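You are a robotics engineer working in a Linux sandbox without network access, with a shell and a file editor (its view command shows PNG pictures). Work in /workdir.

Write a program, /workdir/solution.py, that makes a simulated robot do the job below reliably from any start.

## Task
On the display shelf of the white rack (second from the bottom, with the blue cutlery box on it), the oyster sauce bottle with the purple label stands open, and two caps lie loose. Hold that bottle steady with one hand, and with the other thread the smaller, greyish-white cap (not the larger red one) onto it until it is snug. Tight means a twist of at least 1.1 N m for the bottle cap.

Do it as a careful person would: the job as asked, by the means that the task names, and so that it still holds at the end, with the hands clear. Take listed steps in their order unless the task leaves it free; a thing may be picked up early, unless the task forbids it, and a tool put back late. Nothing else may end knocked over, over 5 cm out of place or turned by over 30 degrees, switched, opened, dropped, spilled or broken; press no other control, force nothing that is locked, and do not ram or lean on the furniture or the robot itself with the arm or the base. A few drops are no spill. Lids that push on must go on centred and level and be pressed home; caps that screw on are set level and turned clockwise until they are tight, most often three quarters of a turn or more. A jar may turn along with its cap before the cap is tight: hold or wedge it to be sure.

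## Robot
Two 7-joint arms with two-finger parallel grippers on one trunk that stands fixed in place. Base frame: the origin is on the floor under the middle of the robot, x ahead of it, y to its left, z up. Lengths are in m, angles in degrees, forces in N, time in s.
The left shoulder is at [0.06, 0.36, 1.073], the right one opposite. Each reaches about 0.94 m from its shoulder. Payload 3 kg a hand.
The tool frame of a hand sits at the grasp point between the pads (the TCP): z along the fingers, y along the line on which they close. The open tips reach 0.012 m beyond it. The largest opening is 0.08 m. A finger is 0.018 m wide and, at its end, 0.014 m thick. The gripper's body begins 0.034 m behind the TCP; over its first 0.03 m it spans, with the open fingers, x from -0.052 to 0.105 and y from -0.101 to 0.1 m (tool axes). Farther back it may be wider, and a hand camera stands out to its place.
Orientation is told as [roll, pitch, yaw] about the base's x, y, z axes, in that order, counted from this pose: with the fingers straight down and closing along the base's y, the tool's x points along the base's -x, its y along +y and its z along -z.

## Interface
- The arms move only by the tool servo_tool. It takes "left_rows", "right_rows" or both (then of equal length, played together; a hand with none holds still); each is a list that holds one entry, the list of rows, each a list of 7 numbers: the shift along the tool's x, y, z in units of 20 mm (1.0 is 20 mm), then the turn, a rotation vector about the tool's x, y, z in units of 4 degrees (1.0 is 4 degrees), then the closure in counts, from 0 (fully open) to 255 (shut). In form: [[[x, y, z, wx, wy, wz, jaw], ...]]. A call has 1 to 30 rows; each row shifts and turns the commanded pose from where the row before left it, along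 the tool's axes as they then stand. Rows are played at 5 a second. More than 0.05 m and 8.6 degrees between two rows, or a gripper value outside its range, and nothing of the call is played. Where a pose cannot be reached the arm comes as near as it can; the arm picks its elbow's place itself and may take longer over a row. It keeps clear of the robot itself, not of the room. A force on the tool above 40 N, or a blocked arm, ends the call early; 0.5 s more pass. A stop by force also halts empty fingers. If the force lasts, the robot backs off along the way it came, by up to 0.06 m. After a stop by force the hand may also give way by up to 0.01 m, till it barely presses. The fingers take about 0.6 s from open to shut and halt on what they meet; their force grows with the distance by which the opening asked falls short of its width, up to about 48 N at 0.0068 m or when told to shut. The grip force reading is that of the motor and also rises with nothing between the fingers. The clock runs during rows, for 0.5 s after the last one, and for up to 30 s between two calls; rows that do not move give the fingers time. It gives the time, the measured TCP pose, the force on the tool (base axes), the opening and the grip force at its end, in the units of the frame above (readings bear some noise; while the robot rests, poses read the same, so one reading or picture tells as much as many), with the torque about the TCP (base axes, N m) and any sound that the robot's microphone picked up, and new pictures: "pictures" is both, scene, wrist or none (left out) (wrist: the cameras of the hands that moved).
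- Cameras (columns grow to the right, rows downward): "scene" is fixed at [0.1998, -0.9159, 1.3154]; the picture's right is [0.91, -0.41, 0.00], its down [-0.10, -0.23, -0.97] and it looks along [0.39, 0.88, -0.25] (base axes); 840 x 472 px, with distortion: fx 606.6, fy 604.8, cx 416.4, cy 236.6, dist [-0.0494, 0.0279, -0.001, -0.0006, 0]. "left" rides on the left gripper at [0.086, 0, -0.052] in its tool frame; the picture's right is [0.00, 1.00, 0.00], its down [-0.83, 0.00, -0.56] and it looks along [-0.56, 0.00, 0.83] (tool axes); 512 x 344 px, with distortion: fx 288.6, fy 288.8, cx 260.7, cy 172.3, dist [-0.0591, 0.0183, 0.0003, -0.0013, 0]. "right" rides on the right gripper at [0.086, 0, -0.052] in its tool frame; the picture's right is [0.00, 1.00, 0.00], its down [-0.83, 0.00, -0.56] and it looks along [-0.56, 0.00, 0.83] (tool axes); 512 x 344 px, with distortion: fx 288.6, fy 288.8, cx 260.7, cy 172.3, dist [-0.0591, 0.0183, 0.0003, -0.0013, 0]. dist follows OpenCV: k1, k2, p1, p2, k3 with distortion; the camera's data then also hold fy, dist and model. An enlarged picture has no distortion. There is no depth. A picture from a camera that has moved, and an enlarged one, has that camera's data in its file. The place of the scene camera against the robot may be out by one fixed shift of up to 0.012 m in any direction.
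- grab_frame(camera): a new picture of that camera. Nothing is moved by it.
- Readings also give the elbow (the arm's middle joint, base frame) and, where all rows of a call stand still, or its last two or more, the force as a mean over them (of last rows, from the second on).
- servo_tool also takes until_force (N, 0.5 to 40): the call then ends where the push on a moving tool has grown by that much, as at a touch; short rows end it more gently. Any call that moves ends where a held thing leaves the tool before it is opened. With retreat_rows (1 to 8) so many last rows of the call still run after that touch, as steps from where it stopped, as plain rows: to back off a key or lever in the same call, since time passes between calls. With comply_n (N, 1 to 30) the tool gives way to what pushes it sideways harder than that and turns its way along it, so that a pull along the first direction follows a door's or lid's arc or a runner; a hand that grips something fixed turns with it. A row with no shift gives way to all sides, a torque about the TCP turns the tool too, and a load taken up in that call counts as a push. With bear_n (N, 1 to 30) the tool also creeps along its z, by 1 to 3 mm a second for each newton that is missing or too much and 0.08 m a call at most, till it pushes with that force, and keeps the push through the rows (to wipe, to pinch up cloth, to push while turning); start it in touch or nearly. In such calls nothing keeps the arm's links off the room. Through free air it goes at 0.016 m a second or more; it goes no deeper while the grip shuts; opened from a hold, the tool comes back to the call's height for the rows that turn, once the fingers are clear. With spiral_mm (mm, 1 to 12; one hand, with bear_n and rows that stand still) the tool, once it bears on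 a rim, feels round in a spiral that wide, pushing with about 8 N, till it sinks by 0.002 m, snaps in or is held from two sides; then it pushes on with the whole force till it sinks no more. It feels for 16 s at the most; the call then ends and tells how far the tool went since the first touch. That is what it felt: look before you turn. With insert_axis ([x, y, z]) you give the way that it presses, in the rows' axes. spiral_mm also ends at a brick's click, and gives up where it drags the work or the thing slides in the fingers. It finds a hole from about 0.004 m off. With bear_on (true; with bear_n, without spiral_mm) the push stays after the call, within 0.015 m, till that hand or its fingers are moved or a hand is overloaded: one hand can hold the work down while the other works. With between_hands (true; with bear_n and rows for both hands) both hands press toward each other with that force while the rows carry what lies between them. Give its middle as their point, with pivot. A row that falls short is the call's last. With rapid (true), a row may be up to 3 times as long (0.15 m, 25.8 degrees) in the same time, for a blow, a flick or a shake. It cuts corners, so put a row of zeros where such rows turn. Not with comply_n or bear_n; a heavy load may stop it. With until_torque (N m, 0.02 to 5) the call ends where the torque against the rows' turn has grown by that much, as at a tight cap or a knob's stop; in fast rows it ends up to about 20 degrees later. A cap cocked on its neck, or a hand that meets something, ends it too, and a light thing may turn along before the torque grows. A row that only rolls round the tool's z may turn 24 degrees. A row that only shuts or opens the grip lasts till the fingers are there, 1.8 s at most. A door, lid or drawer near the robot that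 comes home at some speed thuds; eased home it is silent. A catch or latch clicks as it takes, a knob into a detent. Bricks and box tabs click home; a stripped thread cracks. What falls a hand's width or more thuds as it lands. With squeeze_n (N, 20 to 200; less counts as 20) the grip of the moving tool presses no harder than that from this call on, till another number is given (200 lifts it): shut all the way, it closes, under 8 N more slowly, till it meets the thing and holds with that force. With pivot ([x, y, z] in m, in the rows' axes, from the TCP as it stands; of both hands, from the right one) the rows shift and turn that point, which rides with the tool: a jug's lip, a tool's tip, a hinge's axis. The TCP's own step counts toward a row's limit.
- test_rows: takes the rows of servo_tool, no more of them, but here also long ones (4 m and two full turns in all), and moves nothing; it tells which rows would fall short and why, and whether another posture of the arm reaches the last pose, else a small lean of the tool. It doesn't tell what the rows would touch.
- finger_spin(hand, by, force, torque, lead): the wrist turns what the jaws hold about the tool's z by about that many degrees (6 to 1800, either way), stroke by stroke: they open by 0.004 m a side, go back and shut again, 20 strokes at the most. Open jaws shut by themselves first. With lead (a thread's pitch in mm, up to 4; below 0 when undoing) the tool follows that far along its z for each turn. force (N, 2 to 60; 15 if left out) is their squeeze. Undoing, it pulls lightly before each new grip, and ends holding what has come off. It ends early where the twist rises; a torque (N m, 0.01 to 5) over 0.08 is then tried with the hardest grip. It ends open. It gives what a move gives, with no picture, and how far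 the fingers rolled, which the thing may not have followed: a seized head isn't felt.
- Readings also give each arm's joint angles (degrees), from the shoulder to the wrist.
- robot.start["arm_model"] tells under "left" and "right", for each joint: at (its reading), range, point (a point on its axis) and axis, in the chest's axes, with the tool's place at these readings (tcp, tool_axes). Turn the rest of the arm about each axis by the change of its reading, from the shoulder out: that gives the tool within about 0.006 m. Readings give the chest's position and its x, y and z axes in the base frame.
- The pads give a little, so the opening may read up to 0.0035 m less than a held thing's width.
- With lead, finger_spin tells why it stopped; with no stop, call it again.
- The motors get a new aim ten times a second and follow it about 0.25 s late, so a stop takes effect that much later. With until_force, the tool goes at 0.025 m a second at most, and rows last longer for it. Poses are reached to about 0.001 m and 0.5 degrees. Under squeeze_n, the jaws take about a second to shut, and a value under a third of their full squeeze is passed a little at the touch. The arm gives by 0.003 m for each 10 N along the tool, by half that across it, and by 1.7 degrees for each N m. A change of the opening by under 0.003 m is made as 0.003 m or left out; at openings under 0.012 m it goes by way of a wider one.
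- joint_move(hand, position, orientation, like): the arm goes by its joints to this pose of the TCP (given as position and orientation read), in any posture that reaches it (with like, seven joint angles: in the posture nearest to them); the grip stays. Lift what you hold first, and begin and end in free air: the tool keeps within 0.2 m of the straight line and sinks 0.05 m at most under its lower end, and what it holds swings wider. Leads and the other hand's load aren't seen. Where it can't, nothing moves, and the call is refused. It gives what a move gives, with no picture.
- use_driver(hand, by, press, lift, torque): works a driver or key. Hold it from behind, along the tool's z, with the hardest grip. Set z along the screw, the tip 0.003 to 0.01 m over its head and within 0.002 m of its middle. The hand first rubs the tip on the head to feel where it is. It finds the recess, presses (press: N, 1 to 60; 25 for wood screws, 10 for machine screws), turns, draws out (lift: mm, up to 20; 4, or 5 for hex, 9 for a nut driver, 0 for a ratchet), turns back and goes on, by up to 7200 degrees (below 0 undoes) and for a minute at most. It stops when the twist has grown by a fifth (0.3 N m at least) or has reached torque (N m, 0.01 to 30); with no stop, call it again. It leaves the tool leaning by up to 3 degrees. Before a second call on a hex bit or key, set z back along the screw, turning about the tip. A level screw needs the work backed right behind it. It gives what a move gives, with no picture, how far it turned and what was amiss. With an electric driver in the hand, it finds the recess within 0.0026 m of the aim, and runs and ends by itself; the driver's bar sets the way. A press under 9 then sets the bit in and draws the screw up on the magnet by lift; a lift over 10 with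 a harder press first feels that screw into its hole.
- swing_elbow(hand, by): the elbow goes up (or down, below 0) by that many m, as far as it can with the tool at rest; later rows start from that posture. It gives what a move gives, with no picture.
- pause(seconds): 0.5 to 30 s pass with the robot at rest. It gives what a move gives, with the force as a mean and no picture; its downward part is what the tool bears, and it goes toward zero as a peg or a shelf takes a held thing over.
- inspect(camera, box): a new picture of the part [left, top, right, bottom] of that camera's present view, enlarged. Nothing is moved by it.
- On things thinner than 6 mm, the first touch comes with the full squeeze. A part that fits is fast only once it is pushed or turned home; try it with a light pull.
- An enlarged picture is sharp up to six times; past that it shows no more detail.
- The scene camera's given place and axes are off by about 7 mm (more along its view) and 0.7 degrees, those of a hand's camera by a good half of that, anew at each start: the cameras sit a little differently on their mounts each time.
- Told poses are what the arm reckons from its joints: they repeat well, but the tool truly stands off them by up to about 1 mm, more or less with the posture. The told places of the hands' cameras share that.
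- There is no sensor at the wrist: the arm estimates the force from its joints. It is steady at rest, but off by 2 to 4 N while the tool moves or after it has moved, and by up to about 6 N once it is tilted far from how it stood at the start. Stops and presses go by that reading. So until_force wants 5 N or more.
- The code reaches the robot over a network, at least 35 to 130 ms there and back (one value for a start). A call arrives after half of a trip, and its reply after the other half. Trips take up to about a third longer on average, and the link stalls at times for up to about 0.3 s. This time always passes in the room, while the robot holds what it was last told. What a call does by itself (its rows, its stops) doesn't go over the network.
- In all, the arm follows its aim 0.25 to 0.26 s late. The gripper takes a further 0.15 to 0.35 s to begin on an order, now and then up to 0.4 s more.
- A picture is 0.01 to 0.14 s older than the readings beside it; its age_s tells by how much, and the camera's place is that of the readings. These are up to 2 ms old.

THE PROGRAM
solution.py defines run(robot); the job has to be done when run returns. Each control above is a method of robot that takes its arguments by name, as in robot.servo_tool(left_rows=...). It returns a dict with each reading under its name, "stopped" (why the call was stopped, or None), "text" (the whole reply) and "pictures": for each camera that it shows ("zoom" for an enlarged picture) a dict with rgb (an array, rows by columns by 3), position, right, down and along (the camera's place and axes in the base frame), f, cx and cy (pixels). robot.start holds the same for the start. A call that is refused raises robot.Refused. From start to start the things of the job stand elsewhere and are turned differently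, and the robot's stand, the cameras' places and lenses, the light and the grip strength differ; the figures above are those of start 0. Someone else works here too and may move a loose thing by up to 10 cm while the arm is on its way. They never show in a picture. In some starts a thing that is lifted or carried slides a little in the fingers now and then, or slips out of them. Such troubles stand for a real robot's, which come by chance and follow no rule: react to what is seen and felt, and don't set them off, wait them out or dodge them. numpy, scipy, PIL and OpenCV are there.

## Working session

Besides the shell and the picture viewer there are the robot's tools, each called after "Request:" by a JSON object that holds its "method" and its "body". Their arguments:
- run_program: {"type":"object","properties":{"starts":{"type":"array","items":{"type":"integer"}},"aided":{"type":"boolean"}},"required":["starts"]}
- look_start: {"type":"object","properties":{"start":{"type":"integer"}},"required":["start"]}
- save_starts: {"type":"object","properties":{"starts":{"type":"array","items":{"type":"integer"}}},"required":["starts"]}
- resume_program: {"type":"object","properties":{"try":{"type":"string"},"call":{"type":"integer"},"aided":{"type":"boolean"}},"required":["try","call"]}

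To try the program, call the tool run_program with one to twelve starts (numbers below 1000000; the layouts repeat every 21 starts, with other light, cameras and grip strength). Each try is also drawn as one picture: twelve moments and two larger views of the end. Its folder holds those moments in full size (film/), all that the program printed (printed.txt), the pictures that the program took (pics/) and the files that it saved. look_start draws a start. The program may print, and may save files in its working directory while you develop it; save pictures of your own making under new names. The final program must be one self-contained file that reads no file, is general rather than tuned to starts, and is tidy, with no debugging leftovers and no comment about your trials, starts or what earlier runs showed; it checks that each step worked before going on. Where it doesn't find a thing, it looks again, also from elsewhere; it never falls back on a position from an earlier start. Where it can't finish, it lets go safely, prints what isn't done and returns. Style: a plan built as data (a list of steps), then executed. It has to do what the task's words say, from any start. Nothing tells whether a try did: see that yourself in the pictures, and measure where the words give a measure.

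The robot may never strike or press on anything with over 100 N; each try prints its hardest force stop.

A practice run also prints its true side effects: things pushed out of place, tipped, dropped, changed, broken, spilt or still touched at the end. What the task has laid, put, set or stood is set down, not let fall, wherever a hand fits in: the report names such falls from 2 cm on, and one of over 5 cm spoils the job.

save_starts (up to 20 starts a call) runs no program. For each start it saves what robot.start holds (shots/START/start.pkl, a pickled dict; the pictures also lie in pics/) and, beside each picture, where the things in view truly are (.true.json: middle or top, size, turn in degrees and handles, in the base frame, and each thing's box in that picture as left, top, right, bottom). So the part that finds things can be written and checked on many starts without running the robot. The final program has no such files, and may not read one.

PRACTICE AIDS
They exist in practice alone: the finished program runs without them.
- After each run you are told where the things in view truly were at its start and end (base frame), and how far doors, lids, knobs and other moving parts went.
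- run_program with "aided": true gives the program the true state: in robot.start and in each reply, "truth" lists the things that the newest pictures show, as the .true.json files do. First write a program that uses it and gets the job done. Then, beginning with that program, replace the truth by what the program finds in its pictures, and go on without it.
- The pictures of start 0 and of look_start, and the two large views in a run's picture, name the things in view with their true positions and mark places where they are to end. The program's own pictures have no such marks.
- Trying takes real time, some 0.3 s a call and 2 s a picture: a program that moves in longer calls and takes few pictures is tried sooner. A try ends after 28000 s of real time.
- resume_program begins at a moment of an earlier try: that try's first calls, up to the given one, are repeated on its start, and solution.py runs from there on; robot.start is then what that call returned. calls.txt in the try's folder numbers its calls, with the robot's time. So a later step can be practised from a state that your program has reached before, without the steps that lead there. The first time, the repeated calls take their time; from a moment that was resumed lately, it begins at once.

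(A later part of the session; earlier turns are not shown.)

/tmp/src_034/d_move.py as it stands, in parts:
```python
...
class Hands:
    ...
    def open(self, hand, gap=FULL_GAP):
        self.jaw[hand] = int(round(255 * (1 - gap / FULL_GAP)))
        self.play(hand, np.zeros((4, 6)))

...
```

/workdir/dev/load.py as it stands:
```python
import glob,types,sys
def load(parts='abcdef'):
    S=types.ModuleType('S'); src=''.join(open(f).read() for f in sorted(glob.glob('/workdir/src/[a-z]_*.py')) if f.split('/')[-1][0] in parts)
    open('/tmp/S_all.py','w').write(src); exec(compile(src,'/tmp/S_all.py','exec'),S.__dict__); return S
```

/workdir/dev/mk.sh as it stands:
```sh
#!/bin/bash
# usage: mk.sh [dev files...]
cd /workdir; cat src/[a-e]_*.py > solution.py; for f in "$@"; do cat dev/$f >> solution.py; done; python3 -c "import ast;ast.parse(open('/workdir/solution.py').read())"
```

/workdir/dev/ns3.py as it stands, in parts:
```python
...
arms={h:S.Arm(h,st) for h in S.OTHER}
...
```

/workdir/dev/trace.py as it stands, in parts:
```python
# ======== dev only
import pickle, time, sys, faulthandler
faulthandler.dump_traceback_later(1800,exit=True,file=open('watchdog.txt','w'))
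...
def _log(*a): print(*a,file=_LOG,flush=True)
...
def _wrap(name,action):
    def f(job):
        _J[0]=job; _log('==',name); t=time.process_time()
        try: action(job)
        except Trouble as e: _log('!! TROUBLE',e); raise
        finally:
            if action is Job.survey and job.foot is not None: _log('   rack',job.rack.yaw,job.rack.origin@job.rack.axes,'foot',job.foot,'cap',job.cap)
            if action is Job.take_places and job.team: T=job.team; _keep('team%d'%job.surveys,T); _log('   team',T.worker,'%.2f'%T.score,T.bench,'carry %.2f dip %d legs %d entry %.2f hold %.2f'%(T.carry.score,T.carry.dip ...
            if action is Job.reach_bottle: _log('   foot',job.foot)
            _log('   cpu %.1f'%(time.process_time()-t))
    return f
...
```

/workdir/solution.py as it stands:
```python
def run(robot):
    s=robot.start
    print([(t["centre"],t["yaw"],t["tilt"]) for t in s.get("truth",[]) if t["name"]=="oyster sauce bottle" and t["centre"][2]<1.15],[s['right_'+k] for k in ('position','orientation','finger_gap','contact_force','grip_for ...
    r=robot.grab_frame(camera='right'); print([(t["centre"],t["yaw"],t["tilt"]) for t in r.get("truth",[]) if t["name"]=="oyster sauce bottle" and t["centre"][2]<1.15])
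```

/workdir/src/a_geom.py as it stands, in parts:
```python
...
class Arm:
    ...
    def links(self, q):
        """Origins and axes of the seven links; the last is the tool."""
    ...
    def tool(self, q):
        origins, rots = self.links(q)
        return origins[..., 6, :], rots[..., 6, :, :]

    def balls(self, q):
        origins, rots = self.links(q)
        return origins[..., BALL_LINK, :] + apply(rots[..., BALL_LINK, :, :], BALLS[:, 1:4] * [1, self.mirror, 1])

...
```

```bash
cd /workdir && python3 - <<'E'
s=open('dev/trace.py').read()
s=s.replace("_log('   cpu %.1f'%(time.process_time()-t))","_log('   cpu %.1f rss %d MB'%(time.process_time()-t,resource.getrusage(resource.RUSAGE_SELF).ru_maxrss/1024))").replace("import pickle, time, sys, faulthandler","import pickle, time, sys, faulthandler, resource")
open('dev/trace.py','w').write(s)
E
dev/mk.sh trace.py; cat dev/lg.sh; cat dev/exp11.py; free -m; ls runs/034_start131 runs/034_start132; tail -5 runs/034_start131/calls.txt
```

```text
#!/bin/bash
# usage: lg.sh run from-pattern nlines
sed 's/ *\([][]\) */\1/g; s/  */ /g; s/stopped in row/ST/; s/ hand): the/)/' /workdir/runs/$1/log.txt | awk -v p="$2" -v n=${3:-40} '$0~p{on=1} on&&k<n{print; k++}' | cut -c1-${4:-215}

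def run(robot):
    R='/workdir/runs/030_start77/'
    d=pickle.load(open(R+'survey2.pkl','rb'))
    job=Job.__new__(Job); job.hands=Hands(robot); st=pickle.load(open('/workdir/shots/0/start.pkl','rb'))
    job.arms={h:Arm(h,st) for h in OTHER}; job.shifts=d['shifts']; job.views=[]; job.surveys=2
    job.scene=View(st['pictures']['scene'],fingers=False)
    rack=Rack(d['yaw'],0,0); rack.origin=d['origin']; rack.fill(np.unpackbits(d['taken'])[:np.prod(rack.GRID_SHAPE)].reshape(rack.GRID_SHAPE)>0,d['cap'])
    job.rack=rack; job.planner=Planner(job.arms,rack); job.team=T=pickle.load(open(R+'team2.pkl','rb')); job.worker,job.holder=T.worker,T.holder
    job.foot,job.cap=d['foot'],d['cap']; job.bottle_is=job.cap_is='on the shelf'; job.in_holder=job.cap_way=None; job.way_back=[]
    job.shift_carry(np.array([0.8176,-0.1375,0.8]))
    print(execute(job,[(n,a,None) for n,a,g in WORK[5:7]]))
               total        used        free      shared  buff/cache   available
Mem:            3984         370        3623          13         214        3614
Swap:              0           0           0
runs/034_start131:
calls.txt
film
film.png
pics
printed.txt
solution.py

runs/034_start132:
calls.txt
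film
film.png
pics
printed.txt
solution.py
76 116.8 s servo_tool
77 118.2 s servo_tool
78 119.8 s servo_tool
79 121.6 s servo_tool
80 123.4 s servo_tool
```

Request:
{"method": "run_program", "body": {"starts": [131,132], "aided": true}}

```text
start 131: the program ran to its end; ended at 306 s after 206 calls; force stops 0; side effects: none; picture: runs/039_start131/film.png
truly, at the start (base frame, m): oyster sauce bottle middle [0.859, -0.056, 0.89], turned 44.0 degrees; oyster sauce bottle middle [0.733, -0.321, 1.326], turned -89.0 degrees; light soy sauce bottle middle [0.735, 0.146, 1.357], turned -77.0 degrees; rice vinegar bottle middle [0.734, -0.09, 1.357], turned -77.0 degrees; dark soy sauce bottle middle [0.738, 0.035, 1.357], turned -89.0 degrees; rice vinegar bottle middle [0.842, -0.089, 1.357], turned -87.0 degrees; light soy sauce bottle middle [0.846, 0.153, 1.357], turned -93.0 degrees; jar lid middle [0.72, -0.35, 0.81], turned -90.0 degrees; dark soy sauce bottle middle [0.845, 0.029, 1.357], turned -92.0 degrees; jar lid middle [0.8, -0.476, 0.888], turned -92.0 degrees; magnetic price tag middle [0.647, -0.332, 0.762], turned -90.0 degrees
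truly, at the end (base frame, m): oyster sauce bottle middle [0.86, -0.053, 0.89], turned 36.0 degrees; jar lid middle [0.72, -0.35, 0.81], turned -90.0 degrees; magnetic price tag middle [0.647, -0.048, 0.772], turned -90.0 degrees; jar lid middle [0.8, -0.476, 0.888], turned -92.0 degrees; light soy sauce bottle middle [0.883, -0.284, 0.831], turned 150.0 degrees; bottle cap middle [0.86, -0.053, 0.977], turned -38.0 degrees; sugar jar middle [0.8, -0.476, 0.847], turned -92.0 degrees; oyster sauce bottle middle [0.733, -0.321, 1.326], turned -89.0 degrees; jar lid middle [0.808, -0.549, 0.932], turned -104.0 degrees; bottle cap middle [0.939, -0.186, 0.831], turned 150.0 degrees; msg seasoning jar middle [0.808, -0.549, 0.871], turned -104.0 degrees; display cutlery box lid middle [0.836, 0.176, 0.868], turned to -0.0 degrees (shut 0.0, open 110.0); cutlery box middle [0.836, 0.176, 0.831], turned -85.0 degrees; rice vinegar bottle middle [0.734, -0.09, 1.357], turned -77.0 degrees
truly, parts that move: display cutlery box lid turns from 0 (shut) to 110 (open) degrees: -0 at the start, -0 to -0 on the way, -0 at the end
The cap took a twist of 1.31 N m.
The cap is tight and the bottle stands in its place.

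start 132: the program ran to its end; ended at 507 s after 319 calls; force stops 1, the hardest at 40 N; side effects: none; picture: runs/039_start132/film.png
truly, at the start (base frame, m): oyster sauce bottle middle [0.516, 0.001, 0.89], turned 158.0 degrees; magnetic price tag middle [0.447, 0.114, 1.215], turned -90.0 degrees; magnetic price tag middle [0.447, 0.232, 1.215], turned -90.0 degrees; magnetic price tag middle [0.447, -0.054, 1.215], turned -90.0 degrees; magnetic price tag middle [0.447, -0.24, 1.215], turned -90.0 degrees; oyster sauce bottle middle [0.533, -0.121, 1.326], turned -89.0 degrees; magnetic price tag middle [0.447, 0.35, 1.215], turned -90.0 degrees; sugar jar middle [0.539, -0.241, 1.283], turned -88.0 degrees; dark soy sauce bottle middle [0.538, 0.235, 1.357], turned -89.0 degrees; magnetic price tag middle [0.447, -0.358, 1.215], turned -90.0 degrees; light soy sauce bottle middle [0.535, 0.346, 1.357], turned -77.0 degrees; msg seasoning jar middle [0.533, -0.358, 1.307], turned -85.0 degrees; sugar jar middle [0.648, -0.238, 1.283], turned -90.0 degrees; jar lid middle [0.6, -0.276, 0.888], turned -92.0 degrees; jar lid middle [0.608, -0.349, 0.932], turned -104.0 degrees; jar lid middle [0.52, -0.15, 0.81], turned -90.0 degrees
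truly, at the end (base frame, m): oyster sauce bottle middle [0.52, 0.001, 0.89], turned 153.0 degrees; bottle cap middle [0.52, 0.001, 0.977], turned -27.0 degrees; magnetic price tag middle [0.447, -0.132, 0.762], turned -90.0 degrees; jar lid middle [0.52, -0.15, 0.81], turned -90.0 degrees; jar lid middle [0.6, -0.276, 0.888], turned -92.0 degrees; magnetic price tag middle [0.447, 0.152, 0.772], turned -90.0 degrees; magnetic price tag middle [0.447, -0.054, 1.215], turned -90.0 degrees; sugar jar middle [0.6, -0.276, 0.847], turned -92.0 degrees; jar lid middle [0.608, -0.349, 0.932], turned -104.0 degrees; msg seasoning jar middle [0.608, -0.349, 0.871], turned -104.0 degrees; magnetic price tag middle [0.447, 0.114, 1.215], turned -90.0 degrees; magnetic price tag middle [0.447, -0.24, 1.215], turned -90.0 degrees; magnetic price tag middle [0.447, -0.358, 1.215], turned -90.0 degrees; magnetic price tag middle [0.447, 0.232, 1.215], turned -90.0 degrees; light soy sauce bottle middle [0.683, -0.084, 0.831], turned 150.0 degrees; oyster sauce bottle middle [0.536, -0.008, 1.326], turned -100.0 degrees
truly, parts that move: display cutlery box lid turns from 0 (shut) to 110 (open) degrees: -0 at the start, -0 to -0 on the way, -0 at the end; display carton flap turns from 0 (shut) to 170 (open) degrees: -0 at the start, -0 to -0 on the way, -0 at the end
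Could not pick up the cap: stopped in row 4 (left hand): the force on the tool passed its limit at 40 N (the readings are from after the stop); the commanded pose is now the measured one
The cap took a twist of 1.37 N m.
The cap is tight and the bottle stands in its place.
```

```bash
cd /workdir && grep -E "^==|cpu|team|TROUBLE" runs/039_start131/log.txt | paste -sd' ' | sed 's/==/\n==/g' | cut -c1-220; echo; grep -E "^==|cpu|team|TROUBLE" runs/039_start132/log.txt | paste -sd' ' | sed 's/==/\n==/g' | cut -c1-260; cat runs/034_start132/printed.txt
```

```text
== find the rack    cpu 1.3 rss 185 MB 
== draw the hands back from the rack    cpu 0.0 rss 185 MB 
== find the bottle and the cap    cpu 13.3 rss 381 MB 
== bring the arms into place    team right 0.57 [0.45 0.1  0.84] carry 0.57 dip 0 legs 6 entry 0.81 hold 1.15    cpu 4.1 rss 843 MB 
== reach for the bottle    cpu 0.4 rss 843 MB 
== bring the bottle out    cpu 0.1 rss 843 MB 
== hold the bottle steady    cpu 0.0 rss 843 MB 
== find the cap    cpu 0.0 rss 843 MB 
== pick up the cap    cpu 1.3 rss 843 MB 
== set the cap on the bottle    cpu 0.6 rss 843 MB 
== run the cap down its thread    cpu 0.0 rss 843 MB 
== tighten the cap    cpu 0.1 rss 843 MB 
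== let go of the cap    cpu 0.0 rss 843 MB 
== hold the bottle upright    cpu 0.6 rss 843 MB 
== take the bottle back    cpu 0.6 rss 843 MB 
== stand the bottle back    cpu 0.1 rss 843 MB 
== make sure that the bottle is in its place    cpu 0.0 rss 843 MB


== find the rack    cpu 1.4 rss 183 MB 
== draw the hands back from the rack    cpu 0.0 rss 183 MB 
== find the bottle and the cap    cpu 13.6 rss 308 MB 
== bring the arms into place    team left 0.83 [ 0.3  -0.2   0.84] carry 0.90 dip 30 legs 5 entry 0.90 hold 1.11    cpu 13.4 rss 830 MB 
== reach for the bottle    cpu 0.1 rss 830 MB 
== bring the bottle out    cpu 0.0 rss 830 MB 
== hold the bottle steady    cpu 0.0 rss 830 MB 
== find the cap    cpu 0.0 rss 830 MB 
== pick up the cap !! TROUBLE stopped in row 4 (left hand): the force on the tool passed its limit at 40 N (the readings are from after the stop); the commanded pose is now the measured one    cpu 10.7 rss 830 MB 
== find the cap    cpu 4.4 rss 830 MB 
== pick up the cap    cpu 13.0 rss 830 MB 
== set the cap on the bottle    cpu 0.6 rss 830 MB 
== run the cap down its thread    cpu 0.0 rss 830 MB 
== tighten the cap    cpu 0.2 rss 830 MB 
== let go of the cap    cpu 0.0 rss 830 MB 
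== hold the bottle upright    cpu 1.3 rss 830 MB 
== take the bottle back    cpu 0.1 rss 830 MB 
== stand the bottle back    cpu 0.1 rss 830 MB 
== make sure that the bottle is in its place    cpu 0.0 rss 830 MB
The cap took a twist of 1.44 N m.
Could not take the bottle back: the right hand fell short of its aim
Could not take the bottle back: the right hand fell short of its aim
Could not take the bottle back: the right hand fell short of its aim
Could not take the bottle back: the right hand fell short of its aim
Could not take the bottle back: the right hand fell short of its aim
Could not take the bottle back: the right hand fell short of its aim
Could not take the bottle back: the right hand fell short of its aim
Could not take the bottle back: the right hand fell short of its aim
Not done: take the bottle back; stand the bottle back; make sure that the bottle is in its place
```

```bash
cd /workdir && dev/lg.sh 039_start132 "pick up the cap" 42 230; grep -E "rack|team" runs/039_start132/log.txt | head
```

```text
== pick up the cap
 76 t130 joint l[0.2314 -0.0654 0.8828]gap 0.0800/0.0515 g0 F[-1. 0.5 -0.8]Tz -0.18/0.25 q7 -63 sc 1.31 qdev 0 b ([0.3, -0.2, 0.932], 123.0, 1) c ([0.57, 0.13, 0.807], -90.0, 0) 
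 77 t132 joint l[0.2671 0.0026 0.8462]gap 0.0800/0.0515 g0 F[-0.5 -1.4 -0.9]Tz 0.00/0.30 q7 -68 sc 1.76 qdev 0 b ([0.3, -0.2, 0.932], 123.0, 1) c ([0.57, 0.13, 0.807], -90.0, 0) 
 78 t134 joint l[0.2994 0.0362 0.869]gap 0.0800/0.0515 g0 F[0. -0.6 -2.2]Tz -0.30/0.37 q7 -74 sc 1.64 qdev 2 b ([0.3, -0.2, 0.932], 123.0, 1) c ([0.57, 0.13, 0.807], -90.0, 0) 
 79 t135 joint l[0.3139 0.0426 0.9067]gap 0.0800/0.0515 g0 F[0.3 0.7 -0.8]Tz -0.31/0.15 q7 -80 sc 1.51 qdev 1 b ([0.3, -0.2, 0.932], 123.0, 1) c ([0.57, 0.13, 0.807], -90.0, 0) 
 80 t137 joint l[0.3113 0.0364 0.9299]gap 0.0800/0.0515 g0 F[-0.3 -0.4 -1.1]Tz -0.16/0.23 q7 -87 sc 1.37 qdev 3 b ([0.3, -0.2, 0.932], 123.0, 1) c ([0.57, 0.13, 0.807], -90.0, 0) 
 81 t138 servo l[0.3109 0.0363 0.8488]gap 0.0800/0.0515 g0 F[-0.1 0.1 0.7]Tz -0.13/0.32 q7 -91 sc 1.25 b ([0.3, -0.2, 0.932], 123.0, 1) c ([0.57, 0.13, 0.807], -90.0, 0) 
 82 t142 servo l[0.5661 0.1296 0.8483]gap 0.0800/0.0515 g0 F[-1.6 0.5 -0.7]Tz -0.13/0.29 q7 -143 sc 0.94 b ([0.3, -0.2, 0.932], 123.0, 1) c ([0.57, 0.13, 0.807], -90.0, 0) 
 83 t142 grab_ l[0.5661 0.1296 0.8483]gap 0.0800/0.0515 g0 F[-1.6 0.5 -0.7]Tz -0.13/0.29 q7 -143 sc 0.94 b ([0.3, -0.2, 0.932], 123.0, 1) c ([0.57, 0.13, 0.807], -90.0, 0) 
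 find_cap[0.5665 0.1325 0.8]
 84 t152 servo l[0.5657 0.1315 0.8456]gap 0.0800/0.0515 g0 F[-1. 1.5 -1.1]Tz -0.03/0.28 q7 -143 sc 0.96 b ([0.3, -0.2, 0.932], 123.0, 1) c ([0.57, 0.13, 0.807], -90.0, 0) 
 85 t153 servo l[0.5664 0.1337 0.8135]gap 0.0800/0.0515 g0 F[-1.9 1.5 3.3]Tz -0.12/0.22 q7 -145 sc 0.68 b ([0.3, -0.2, 0.931], 123.0, 1) c ([0.57, 0.13, 0.807], -90.0, 0) ST 4 (left) force on the tool passed its limit a
!! TROUBLE ST 4 (left) force on the tool passed its limit at 40 N (the readings are from after the stop); the commanded pose is now the measured one
 cpu 10.7 rss 830 MB
 86 t155 servo l[0.5663 0.1339 0.8136]gap 0.0800/0.0515 g0 F[-0.9 0.4 1.1]Tz -0.05/0.22 q7 -145 sc 0.68 b ([0.3, -0.2, 0.932], 123.0, 1) c ([0.57, 0.13, 0.807], -90.0, 0) 
== find the cap
 87 t156 servo l[0.5651 0.1312 0.8458]gap 0.0800/0.0515 g0 F[1.1 2. -1.8]Tz -0.34/0.25 q7 -142 sc 0.94 b ([0.3, -0.2, 0.932], 123.0, 1) c ([0.57, 0.13, 0.807], -90.0, 0) 
 88 t157 servo l[0.5668 0.1302 0.8482]gap 0.0800/0.0515 g0 F[-0.3 0.7 -0.6]Tz -0.25/0.26 q7 -142 sc 0.91 b ([0.3, -0.2, 0.932], 123.0, 1) c ([0.57, 0.13, 0.807], -90.0, 0) 
 89 t160 servo l[0.311 0.0356 0.85]gap 0.0800/0.0515 g0 F[-1.3 1.1 -1.5]Tz -0.04/0.25 q7 -90 sc 1.27 b ([0.3, -0.2, 0.932], 123.0, 1) c ([0.57, 0.13, 0.807], -90.0, 0) 
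 90 t162 servo l[0.3111 0.0371 0.9298]gap 0.0800/0.0515 g0 F[-1.6 1.2 -0.5]Tz -0.17/0.30 q7 -87 sc 1.36 b ([0.3, -0.2, 0.932], 123.0, 1) c ([0.57, 0.13, 0.807], -90.0, 0) 
 91 t163 joint l[0.3229 0.0448 0.967]gap 0.0800/0.0515 g0 F[-0.9 -1.4 -3.]Tz -0.17/0.25 q7 -60 sc 1.42 qdev 0 b ([0.3, -0.2, 0.932], 123.0, 1) c ([0.57, 0.13, 0.807], -90.0, 0) 
 92 t164 joint l[0.334 0.0586 1.0058]gap 0.0800/0.0515 g0 F[-0.1 -0.8 -0.5]Tz -0.13/0.30 q7 -34 sc 1.48 qdev 1 b ([0.3, -0.2, 0.932], 123.0, 1) c ([0.57, 0.13, 0.807], -90.0, 0) 
 93 t166 joint l[0.3429 0.0775 1.0471]gap 0.0800/0.0515 g0 F[-1.2 0. -0.8]Tz -0.16/0.17 q7 -7 sc 1.08 qdev 1 b ([0.3, -0.2, 0.932], 123.0, 1) c ([0.57, 0.13, 0.807], -90.0, 0) 
 94 t167 joint l[0.3481 0.0941 1.0999]gap 0.0800/0.0515 g0 F[-0.2 2.5 0.2]Tz -0.20/0.17 q7 12 sc 0.84 qdev 4 b ([0.3, -0.2, 0.932], 123.0, 1) c ([0.57, 0.13, 0.807], -90.0, 0) 
 95 t169 joint l[0.3479 0.1187 1.1513]gap 0.0800/0.0515 g0 F[-0.9 0.7 -2.5]Tz -0.14/0.30 q7 35 sc 1.44 qdev 1 b ([0.3, -0.2, 0.932], 123.0, 1) c None 
 96 t170 joint l[0.3418 0.1505 1.2]gap 0.0800/0.0515 g0 F[0.5 -0.4 -3.6]Tz -0.10/0.29 q7 57 sc 1.76 qdev 3 b ([0.3, -0.2, 0.932], 123.0, 1) c None 
 97 t170 grab_ l[0.3418 0.1505 1.2]gap 0.0800/0.0515 g0 F[0.5 -0.4 -3.6]Tz -0.10/0.29 q7 57 sc 1.76 b ([0.3, -0.2, 0.932], 123.0, 1) c None 
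 98 t171 joint l[0.3531 0.2408 1.2023]gap 0.0800/0.0515 g0 F[1.6 0.4 -0.3]Tz -0.19/0.27 q7 39 sc 1.46 qdev 3 b ([0.3, -0.2, 0.932], 123.0, 1) c None 
 99 t173 joint l[0.3419 0.3201 1.1994]gap 0.0800/0.0515 g0 F[-0.7 1.3 0.]Tz -0.10/0.22 q7 25 sc 1.56 qdev 0 b ([0.3, -0.2, 0.932], 123.0, 1) c None 
100 t173 grab_ l[0.3419 0.3201 1.1994]gap 0.0800/0.0515 g0 F[-0.7 1.3 0.]Tz -0.10/0.22 q7 25 sc 1.56 b ([0.3, -0.2, 0.932], 123.0, 1) c None 
101 t174 joint l[0.3526 0.4038 1.2035]gap 0.0800/0.0515 g0 F[-1.2 -0.5 -1.4]Tz -0.12/0.20 q7 11 sc 1.49 qdev 1 b ([0.3, -0.2, 0.932], 123.0, 1) c None 
102 t175 joint l[0.3418 0.49 1.2001]gap 0.0800/0.0515 g0 F[0.9 0.1 -1.]Tz -0.22/0.15 q7 -6 sc 1.77 qdev 2 b ([0.3, -0.2, 0.932], 123.0, 1) c None 
103 t175 grab_ l[0.3418 0.49 1.2001]gap 0.0800/0.0515 g0 F[0.9 0.1 -1.]Tz -0.22/0.15 q7 -6 sc 1.77 b ([0.3, -0.2, 0.932], 123.0, 1) c None 
104 t177 joint l[0.361 0.5847 1.1219]gap 0.0800/0.0515 g0 F[-0.8 0.5 -0.9]Tz -0.17/0.16 q7 -17 sc 1.47 qdev 1 b ([0.3, -0.2, 0.932], 123.0, 1) c None 
105 t178 joint l[0.3569 0.6405 1.0253]gap 0.0800/0.0515 g0 F[-0.4 -0.2 -0.7]Tz -0.14/0.10 q7 -25 sc 1.43 qdev 1 b ([0.3, -0.2, 0.932], 123.0, 1) c None 
106 t180 joint l[0.3418 0.6499 0.9305]gap 0.0800/0.0515 g0 F[1.8 2. -0.5]Tz -0.40/0.04 q7 -35 sc 1.13 qdev 1 b ([0.3, -0.2, 0.932], 123.0, 1) c None 
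107 t180 grab_ l[0.3418 0.6499 0.9305]gap 0.0800/0.0515 g0 F[1.8 2. -0.5]Tz -0.40/0.04 q7 -35 sc 1.13 b ([0.3, -0.2, 0.932], 123.0, 1) c None 
108 t181 joint l[0.3782 0.6789 1.1186]gap 0.0800/0.0515 g0 F[0.6 -1.7 -1.6]Tz -0.10/0.09 q7 -50 sc 1.32 qdev 1 b ([0.3, -0.2, 0.932], 123.0, 1) c ([0.57, 0.13, 0.807], -90.0, 0) 
109 t183 joint l[0.4007 0.5956 1.3008]gap 0.0800/0.0515 g0 F[-0.2 -0.4 -0.8]Tz -0.22/0.11 q7 -74 sc 0.87 qdev 12 like[12. -70. -44. 153. -78. 23. -66.]got[2. -62. -40. 155. -65. 13. -74.]b ([0.3, -0.2, 0.932], 123.0, 1) c None 
110 t184 joint l[0.3999 0.6125 1.2729]gap 0.0800/0.0515 g0 F[0.7 -2.7 -1.2]Tz 0.12/0.11 q7 -45 sc 0.99 qdev 2 b ([0.3, -0.2, 0.932], 123.0, 1) c None 
111 t186 joint l[0.3938 0.6255 1.2321]gap 0.0800/0.0515 g0 F[0.3 -1.1 0.9]Tz -0.04/0.27 q7 -16 sc 1.24 qdev 1 b ([0.3, -0.2, 0.932], 123.0, 1) c None 
112 t188 joint l[0.3766 0.6363 1.1801]gap 0.0800/0.0515 g0 F[-0.2 -1.8 0.3]Tz -0.03/0.33 q7 12 sc 1.54 qdev 2 b ([0.3, -0.2, 0.932], 123.0, 1) c None 
== find the rack
== draw the hands back from the rack
   rack 0.0 [0.442 0.415 0.   ] foot [0.5124 0.0015 0.8   ] cap [0.566 0.129 0.8  ]
   team left 0.83 [ 0.3  -0.2   0.84] carry 0.90 dip 30 legs 5 entry 0.90 hold 1.11
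```

View /workdir/runs/039_start132/film.png

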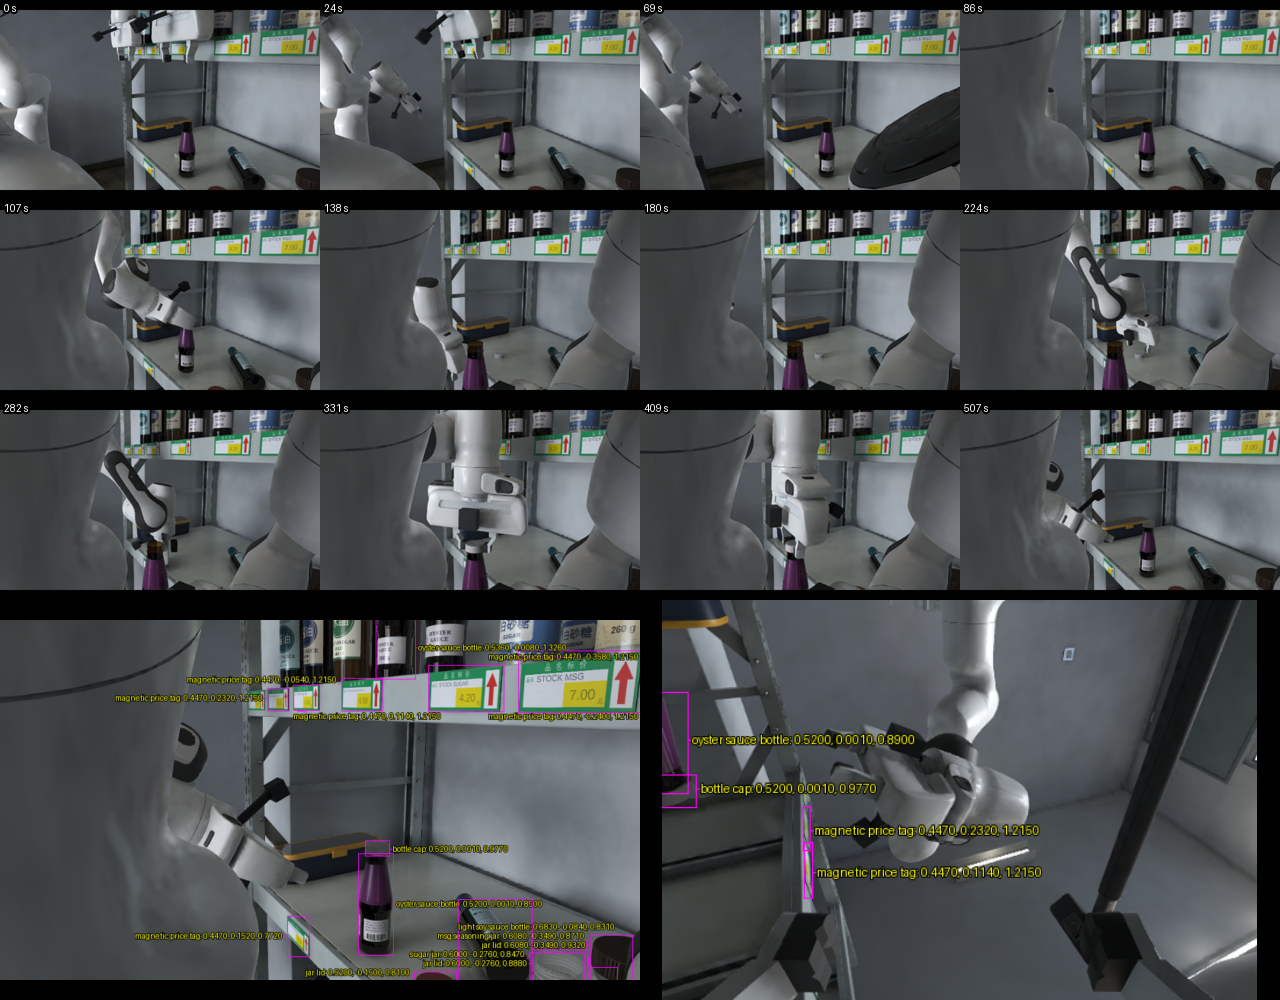

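```bash
cd /workdir && awk '{printf "%s:%s:%s ", $1, $2, substr($4,1,5)}' runs/034_start132/calls.txt | tr ' ' '\n' | tail -n 150 | paste -sd' ' | cut -c1-2600; cat > solution.py <<'E'
def run(robot):
    s=robot.start
    print(s['text'][:1800])
E
```

```text
247:373.7:joint 248:375.0:joint 249:376.3:joint 250:377.3:servo 251:379.7:servo 252:379.8:grab_ 253:381.8:servo 254:381.9:grab_ 255:383.9:servo 256:384.0:grab_ 257:386.0:servo 258:386.1:grab_ 259:388.1:joint 260:389.5:joint 261:390.8:joint 262:392.1:joint 263:393.5:joint 264:395.0:joint 265:396.4:joint 266:397.8:joint 267:399.6:servo 268:400.4:servo 269:401.2:servo 270:402.6:servo 271:404.0:servo 272:405.4:servo 273:406.8:servo 274:408.2:servo 275:410.1:servo 276:411.3:servo 277:412.8:joint 278:414.1:joint 279:415.5:joint 280:416.8:joint 281:418.3:joint 282:419.9:joint 283:421.4:joint 284:422.4:servo 285:424.8:servo 286:424.9:grab_ 287:426.9:servo 288:427.1:grab_ 289:429.1:servo 290:429.2:grab_ 291:431.2:servo 292:431.3:grab_ 293:433.4:joint 294:434.8:joint 295:436.2:joint 296:437.6:joint 297:439.1:joint 298:440.5:joint 299:443.9:servo 300:444.8:servo 301:445.6:servo 302:447.0:servo 303:448.4:servo 304:449.8:servo 305:451.2:servo 306:452.6:servo 307:453.4:servo 308:454.6:servo 309:456.2:joint 310:457.6:joint 311:459.0:joint 312:460.4:joint 313:461.8:joint 314:464.0:joint 315:465.2:joint 316:466.4:joint 317:467.4:servo 318:469.9:servo 319:470.0:grab_ 320:472.0:servo 321:472.2:grab_ 322:474.2:servo 323:474.4:grab_ 324:476.4:servo 325:476.6:grab_ 326:478.7:joint 327:480.2:joint 328:481.6:joint 329:483.1:joint 330:484.6:joint 331:486.4:servo 332:487.2:servo 333:488.0:servo 334:489.4:servo 335:490.9:servo 336:492.2:servo 337:493.6:servo 338:495.1:servo 339:495.9:servo 340:497.1:servo 341:498.3:joint 342:499.7:joint 343:501.1:joint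 344:502.5:joint 345:503.9:joint 346:504.9:servo 347:507.3:servo 348:507.4:grab_ 349:509.4:servo 350:509.5:grab_ 351:511.5:servo 352:511.6:grab_ 353:513.6:servo 354:513.7:grab_ 355:515.7:joint 356:517.2:joint 357:518.6:joint 358:520.1:joint 359:521.6:joint 360:523.1:joint 361:524.9:servo 362:525.7:servo 363:526.5:servo 364:527.9:servo 365:529.4:servo 366:530.8:servo 367:532.1:servo 368:533.6:servo 369:534.4:servo 370:535.6:servo 371:536.9:joint 372:538.2:joint 373:539.5:joint 374:540.9:joint 375:542.2:joint 376:543.6:joint 377:544.6:servo 378:547.0:servo 379:547.1:grab_ 380:549.1:servo 381:549.2:grab_ 382:551.2:servo 383:551.3:grab_ 384:553.3:servo 385:553.4:grab_ 386:555.4:joint 387:556.6:joint 388:558.0:joint 389:559.4:joint 390:560.8:joint 391:562.1:joint 392:563.6:joint 393:565.4:servo 394:566.2:servo 395:567.0:servo 396:568.4:servo
```

Request:
{"method": "resume_program", "body": {"try": "034_start132", "call": 269}}

```text
start 132: the program ran to its end; ended at 401 s after 0 calls; force stops 0; side effects: oyster was pushed out of place; oyster is still touched; picture: runs/040_start132/film.png
truly, at the start (base frame, m): oyster sauce bottle middle [0.516, 0.001, 0.89], turned 158.0 degrees; magnetic price tag middle [0.447, 0.114, 1.215], turned -90.0 degrees; magnetic price tag middle [0.447, 0.232, 1.215], turned -90.0 degrees; magnetic price tag middle [0.447, -0.054, 1.215], turned -90.0 degrees; magnetic price tag middle [0.447, -0.24, 1.215], turned -90.0 degrees; oyster sauce bottle middle [0.533, -0.121, 1.326], turned -89.0 degrees; magnetic price tag middle [0.447, 0.35, 1.215], turned -90.0 degrees; sugar jar middle [0.539, -0.241, 1.283], turned -88.0 degrees; dark soy sauce bottle middle [0.538, 0.235, 1.357], turned -89.0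 degrees; magnetic price tag middle [0.447, -0.358, 1.215], turned -90.0 degrees; light soy sauce bottle middle [0.535, 0.346, 1.357], turned -77.0 degrees; msg seasoning jar middle [0.533, -0.358, 1.307], turned -85.0 degrees; sugar jar middle [0.648, -0.238, 1.283], turned -90.0 degrees; jar lid middle [0.6, -0.276, 0.888], turned -92.0 degrees; jar lid middle [0.608, -0.349, 0.932], turned -104.0 degrees; jar lid middle [0.52, -0.15, 0.81], turned -90.0 degrees
truly, at the end (base frame, m): oyster sauce bottle middle [0.299, 0.301, 0.926], turned -178.0 degrees; bottle cap middle [0.3, 0.3, 1.013], turned -43.0 degrees; magnetic price tag middle [0.447, 0.152, 0.772], turned -90.0 degrees; magnetic price tag middle [0.447, 0.232, 1.215], turned -90.0 degrees; magnetic price tag middle [0.447, 0.35, 1.215], turned -90.0 degrees; magnetic price tag middle [0.447, 0.114, 1.215], turned -90.0 degrees; display cutlery box lid middle [0.636, 0.376, 0.868], turned to -0.0 degrees (shut 0.0, open 110.0); cutlery box middle [0.636, 0.376, 0.831], turned -85.0 degrees; magnetic price tag middle [0.447, -0.054, 1.215], turned -90.0 degrees; dark soy sauce bottle middle [0.538, 0.235, 1.357], turned -89.0 degrees; light soy sauce bottle middle [0.535, 0.346, 1.357], turned -77.0 degrees; rice vinegar bottle middle [0.534, 0.11, 1.357], turned -77.0 degrees
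truly, parts that move: display cutlery box lid turns from 0 (shut) to 110 (open) degrees: -0 at the start, -0 to -0 on the way, -0 at the end
clock: 401.2
left_position: [0.2996, 0.304, 0.8928]
left_orientation: [-37.3, -89.8, -57.5]
left_contact_force: [0.7, 4.8, -3.6]
left_torque: [-0.58, 0.11, -0.28]
left_finger_gap: 0.0511
left_grip_force: 48.4
left_joint angles: [72.8, -41.2, -117.5, 161.7, 28.6, 67.9, -150.7]
left_elbow: [0.06, 0.6079, 1.2859]
right_position: [0.2573, 0.2642, 1.0146]
right_orientation: [0.8, 70.0, -139.3]
right_contact_force: [-1.2, -1.0, 3.1]
right_torque: [-0.14, 0.1, 0.42]
right_finger_gap: 0.08
right_grip_force: 0.1
right_joint angles: [23.6, 22.3, 58.1, 124.3, -122.6, 53.9, -50.5]
right_elbow: [0.179, -0.231, 1.349]
right hand out of reach, approached as far as the arm can: row 1 (row 1: the arm would meet the other arm; short by 0.009 m and 0.0 degrees)
right joints allow a turn about the tool's z of: [0.0, -70.0]
chest position: [-0.0001, 0.0002, 1.073]
chest axes: [[1.0, 0.0, 0.0], [0.0, 1.0, 0.0], [0.0, 0.0, 1.0]]
```

```bash
cd /workdir && dev/mk.sh && cat dev/ns3.py && cat > dev/t36.py <<'E'
exec(open('/workdir/dev/ns3.py').read())
ql=np.array([72.8, -41.2, -117.5, 161.7, 28.6, 67.9, -150.7]); qr=np.array([23.6, 22.3, 58.1, 124.3, -122.6, 53.9, -50.5])
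a,b=arms['left'].balls(ql),arms['right'].balls(qr)
d=np.linalg.norm(a[:,None]-b,axis=-1)-BALL_RADIUS[:,None]-BALL_RADIUS
for k in np.argsort(d.ravel())[:8]:
    i,j=np.unravel_index(k,d.shape); print(i,BALLS[i],j,BALLS[j],round(d[i,j],4))
print(arms['left'].links(ql)[0].round(3)); print(arms['right'].links(qr)[0].round(3)); print(arms['left'].tool(ql)[1].round(2),arms['right'].tool(qr)[1].round(2))
E
python3 dev/t36.py; grep -h "would meet" runs/0*/log.txt | wc -l;  grep -l "would meet" runs/0*/log.txt
```

```text
import pickle,sys,glob,numpy as np
from load import load
np.set_printoptions(suppress=True,linewidth=220,precision=1)
S=load('ab'); st=pickle.load(open('../shots/0/start.pkl','rb'))
arms={h:S.Arm(h,st) for h in S.OTHER}
def calls(run):
    f=open(run+'/calls.pkl','rb')
    while True:
        try: yield pickle.load(f)
        except EOFError: return
def null(arm,q):
    o,r=arm.links(q); sign=np.where(np.arange(7)%2,1,arm.mirror)[:,None]
    pins=np.stack([r[k,:,1 if k%2 else 2] for k in range(7)])*sign
    J=np.concatenate([np.cross(pins,o[6]-o[[0,0,0,3,4,4,6]]),pins],-1).T
    n=np.linalg.svd(J)[2][-1]
    e=lambda q: arm.links(q)[0][2,2]
    return n*np.sign(e(q+n*.1)-e(q-n*.1)),J
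if __name__=='__main__':
  for run in sorted(glob.glob('../runs/'+sys.argv[1])):
    for n,c,a,b,af,stp in calls(run):
        if c!='servo_tool' or not int(sys.argv[2])<=n<=int(sys.argv[3]): continue
        h='left' if 'left_rows' in a else 'right'; arm=arms[h]
        q0,q1=b[h][0],af[h][0]; rows=np.array(a[h+'_rows'][0])
        tr,_=arm.follow(q0,S.sweep([arm.tool(q0),arm.tool(q1)],0.01,3))
        d=q1-tr[-1]; nv,_=null(arm,q1)
        print(n,h[0],len(rows),q1,'step %.0f'%np.abs(q1-q0).max(),'null dev %.1f'%(d@nv),'n',(nv*10).round().astype(int),'elbow z %.3f'%arm.links(q1)[0][2,2])
4
runs/030_start77/log.txt
runs/032_start119/log.txtTraceback (most recent call last):
  File "/workdir/dev/t36.py", line 1, in <module>
    exec(open('/workdir/dev/ns3.py').read())
    ~~~~^^^^^^^^^^^^^^^^^^^^^^^^^^^^^^^^^^^^
  File "<string>", line 4, in <module>
FileNotFoundError: [Errno 2] No such file or directory: '../shots/0/start.pkl'
```

View /workdir/runs/040_start132/film.png

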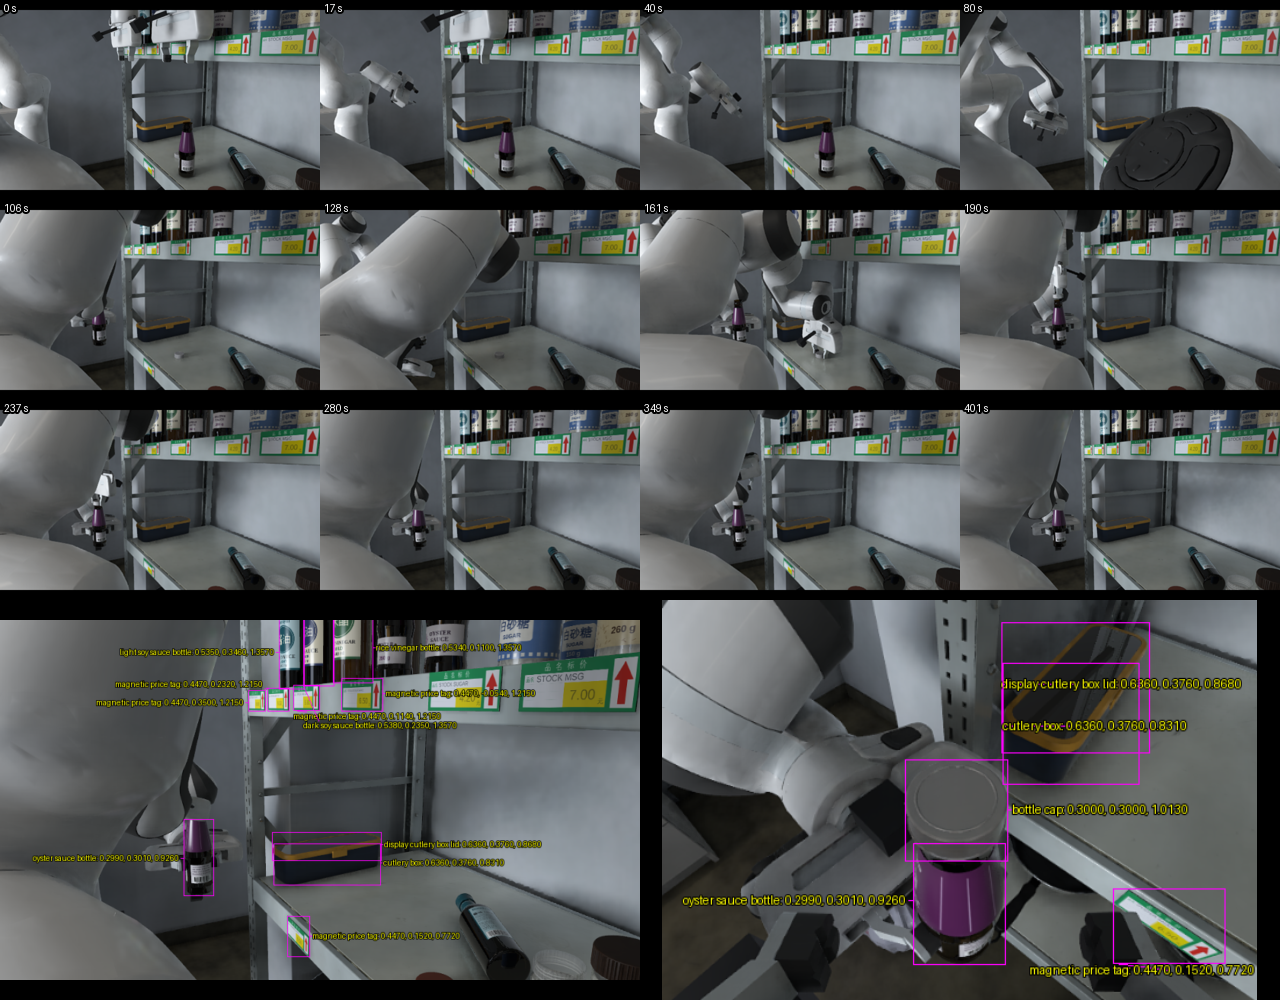

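```bash
cd /workdir/dev && sed -i "s#^exec.*#from ns3 import *\nBALLS,BALL_RADIUS=S.BALLS,S.BALL_RADIUS; np.set_printoptions(precision=3)#" t36.py && python3 t36.py; grep -h "would meet" ../runs/0*/log.txt | cut -c1-400
```

```text
0 [1.   0.   0.   0.   0.07] 28 [ 6.     0.    -0.079 -0.08   0.026] 0.0303
0 [1.   0.   0.   0.   0.07] 27 [ 6.     0.    -0.079 -0.058  0.026] 0.0365
0 [1.   0.   0.   0.   0.07] 22 [ 6.     0.    -0.066 -0.125  0.028] 0.0399
0 [1.   0.   0.   0.   0.07] 30 [ 6.     0.    -0.047 -0.08   0.026] 0.0609
0 [1.   0.   0.   0.   0.07] 29 [ 6.     0.    -0.047 -0.058  0.026] 0.0659
1 [1.    0.    0.07  0.    0.062] 22 [ 6.     0.    -0.066 -0.125  0.028] 0.0765
1 [1.    0.    0.07  0.    0.062] 28 [ 6.     0.    -0.079 -0.08   0.026] 0.0835
0 [1.   0.   0.   0.   0.07] 21 [ 6.     0.     0.    -0.135  0.048] 0.086
[[0.06  0.36  1.073]
 [0.06  0.36  1.073]
 [0.06  0.608 1.286]
 [0.06  0.608 1.286]
 [0.274 0.513 0.97 ]
 [0.274 0.513 0.97 ]
 [0.299 0.303 0.893]]
[[ 0.06  -0.36   1.073]
 [ 0.06  -0.36   1.073]
 [ 0.179 -0.232  1.349]
 [ 0.179 -0.232  1.349]
 [ 0.167  0.1    1.139]
 [ 0.167  0.1    1.139]
 [ 0.258  0.264  1.015]]
[[-0.    1.   -0.08]
 [ 0.   -0.08 -1.  ]
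 [-1.   -0.   -0.  ]] [[ 0.26  0.64  0.72]
 [ 0.22 -0.77  0.6 ]
 [ 0.94  0.01 -0.34]]
191 t316 servo r [0.3005 0.2996 1.163 ] gap 0.0372/0.0552 g17 F [-1.3  0.8 -0.2] Tz -0.01/0.01 q7 64 sc 0.14 b ([0.301, 0.305, 1.01], -82.0, 3) c None  right hand out of reach, approached as far as the arm can: row 13 (row 13: the arm would meet the other arm; short by 0.
210 t344 servo r [0.2995 0.3007 1.1635] gap 0.0372/0.0552 g17 F [-1.   0.  -0.3] Tz -0.12/-0.04 q7 69 sc 0.13 b ([0.3, 0.305, 1.009], -82.0, 2) c None  right hand out of reach, approached as far as the arm can: row 8 (row 8: the arm would meet the other arm; short by 0.0 
269 t430 servo r [0.2966 0.3011 1.1635] gap 0.0799/0.0547 g0 F [ 0.1 -0.1 -0.3] Tz -0.04/-0.08 q7 62 sc 0.02 b ([0.299, 0.304, 1.008], -87.0, 1) c ([0.298, 0.303, 1.095], -166.0, 1)  right hand out of reach, approached as far as the arm can: row 7 (row 7: the arm would meet the other arm; short by 0.0 
157 t244 servo r [0.2993 0.2995 1.1635] gap 0.0378/0.0515 g18 F [ 0.5 -1.   0.9] Tz 0.09/-0.25 q7 66 sc 0.02 b ([0.3, 0.299, 1.011], -84.0, 1) c None  right hand out of reach, approached as far as the arm can: row 13 (row 13: the arm would meet the other arm; short by 0.
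```

```bash
cd /workdir/dev && cat t33.py; python3 t33.py '0[23]*' 'stand the bottle back' | cut -c1-200 | head -70
```

```text
import sys,glob,re,numpy as np
for f in sorted(glob.glob('/workdir/runs/'+sys.argv[1]+'/log.txt')):
    for part in re.findall(r'== %s\n(.*?)\n==' % sys.argv[2],open(f).read(),re.S):
        rows=[]
        for l in part.split('\n'):
            m=re.match(r' *(\d+) t\d+ (\w+) (\w)(\{.*\})? \[(.*?)\] gap ([\d.]+).*F \[(.*?)\].* b \(\[(.*?)\], (.*?), (.*?)\)',l)
            if m and m[2]=='servo' and float(m[6])<.0395: rows.append((np.array(m[5].split(),float),float(m[6]),np.array(m[7].split(),float),np.array(eval(m[8]))))
        if rows: print(f.split('/')[-2][:3]+'_'+f.split('start')[1][:-8],'%.1f'%(rows[0][1]*1000),' '.join('%+.0f:%+.0f'%((r[0][2]-r[3][2]-.08)*1000,(r[1]-rows[0][1])*1e4) for r in rows))
029_51 37.3 +4:+0 +5:+0 +4:+2 +5:+2 +5:+2 +5:+2 +5:+2
029_56 37.4 +4:+0 +3:+0 +3:+0 +2:+0 +2:+0 +3:+0 +3:+0 +3:+0 +3:+0 +3:+0
029_57 37.2 +0:+0 +1:+0 +1:+0 +1:-1 +1:-1 -0:-1 +1:+0 +1:+0
029_59 37.4 +3:+0 +3:+0 +3:+0 +3:+0 +3:+0
029_65 37.3 +6:+0 +6:+0 +6:+0 +5:+0 +5:+0
029_81 37.4 +6:+0 +6:+0 +6:+0 +6:+0 +6:+2 +6:+2 +6:+3 +6:+3
030_102 37.6 +7:+0 +6:+0 +6:+0 +6:+0 +7:+0 +7:+0 +6:+0 +6:+0 +6:+0 +7:+0 +6:+7
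030_71 37.1 +5:+0 +4:+0 +4:+0 +4:+0 +4:+0 +4:+0 +3:+0 +4:+0 +4:+0
030_72 37.6 +4:+0 +4:+0 +4:+0 +4:+0 +4:+2 +4:+0 +4:+7
030_77 37.4 +8:+0 +8:+0 +8:+0 +8:+0 +8:+0 +9:+0 +9:+0 +9:+0 +9:+0 +9:+0
030_78 37.0 +4:+0 +4:+0 +4:+0 +4:+0 +3:+0 +4:+0 +3:+0 +3:+0 +3:+6
030_82 37.6 +3:+0 +4:+0 +3:+0 +4:+0 +4:+0 +4:+0 +3:+0 +4:+0 +4:+0 +3:+0 +3:+0 +3:+0 +3:+0
032_119 37.5 +7:+0 +6:+0 +6:+0 +6:+0 +7:+0 +7:-1 +7:-1 +7:-1 +7:+0 +7:-1 +7:-1 +7:-1
032_77 37.2 +5:+0 +5:+0 +5:+0 +5:+0 +5:+0 +5:+0 +5:+0 +5:+0 +5:+0 +4:+0 +5:+0
032_98 37.4 +3:+0 +3:+0 +4:+0 +3:+0 +3:+0 +3:+0 +3:+0 +3:+0 +3:+0 +3:+0
039_131 37.2 +2:+0 +3:-1 +3:-1 +3:-1 +3:-1 +2:-1
039_132 37.1 +3:+0 +4:+0 +3:+0 +4:+0 +4:+0
```

```bash
cd /workdir/dev && python3 t33.py '0[123]*' 'bring the bottle out' | cut -c1-150 | awk '{f=0; for(i=3;i<=NF;i++){split($i,a,":"); if(a[1]+0>=3||a[1]+0<=-3) f=1}; if(f) print; else n++} END{print n" without slide"}'; ls ../runs/03[5-8]*; cat ../runs/038_start133/printed.txt | head -20
```

```text
020_44 32.3 +0:+0 +3:-3 +3:-3 +3:-3
027_50 32.3 +1:+0 +1:+0 +1:+0 +3:-2 +3:-2 +4:-2 +4:-2 +3:-2
027_51 31.6 +1:+0 +11:+16
027_57 31.9 +0:+0 +0:+0 +0:+0 +0:+0 -0:+0 +1:+0 +30:-319
029_51 32.1 -0:+0 -0:+0 +0:+0 -0:+0 +0:+0 +3:-2 +4:-2
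029_81 32.1 -0:+0 -0:+0 -0:+0 -1:-2 +0:-2 -0:-2 +5:-6 +5:-6
030_72 32.2 +3:+0 +2:+0 +2:+0 +2:+0 +5:+0 +8:-3 +9:-5
030_77 32.2 +2:+0 +15:-10 +15:-8 +15:-8 +18:-10 +18:-10 +19:-10 +19:-10 +18:-10 +17:-10 +17:-10
032_98 32.3 +1:+0 +1:+0 +1:+0 +1:+0 +1:+0 +1:+0 +2:-4 +3:-4 +3:-6 +3:-6
033_77 32.2 +1:+0 +15:-8 +14:-8 +14:-5 +13:+26 +1:+0 +16:-10 +16:-10 +16:-10 +17:+31 +1:-3 +2:-3 +1:-3 +2:-3 +1:-3 +2:-3 +2:-3 +1:-3 +3:-5 +2:-5
32 without slide
../runs/035_start133:
calls.txt
film
film.png
pics
printed.txt
solution.py

../runs/036_start133:
calls.txt
film
film.png
pics
printed.txt
solution.py

../runs/037_start133:
calls.txt
film
film.png
pics
printed.txt
solution.py

../runs/038_start133:
calls.txt
film
film.png
pics
printed.txt
solution.py
[([0.748, -0.044, 0.891], -161.0, 0)] [[0.7354, -0.0425, 0.9874], [-1.6, 80.0, 171.7], 0.0306, [2.6, -3.1, 3.2], 48.9]
[([0.748, -0.044, 0.891], -161.0, 0)]
```

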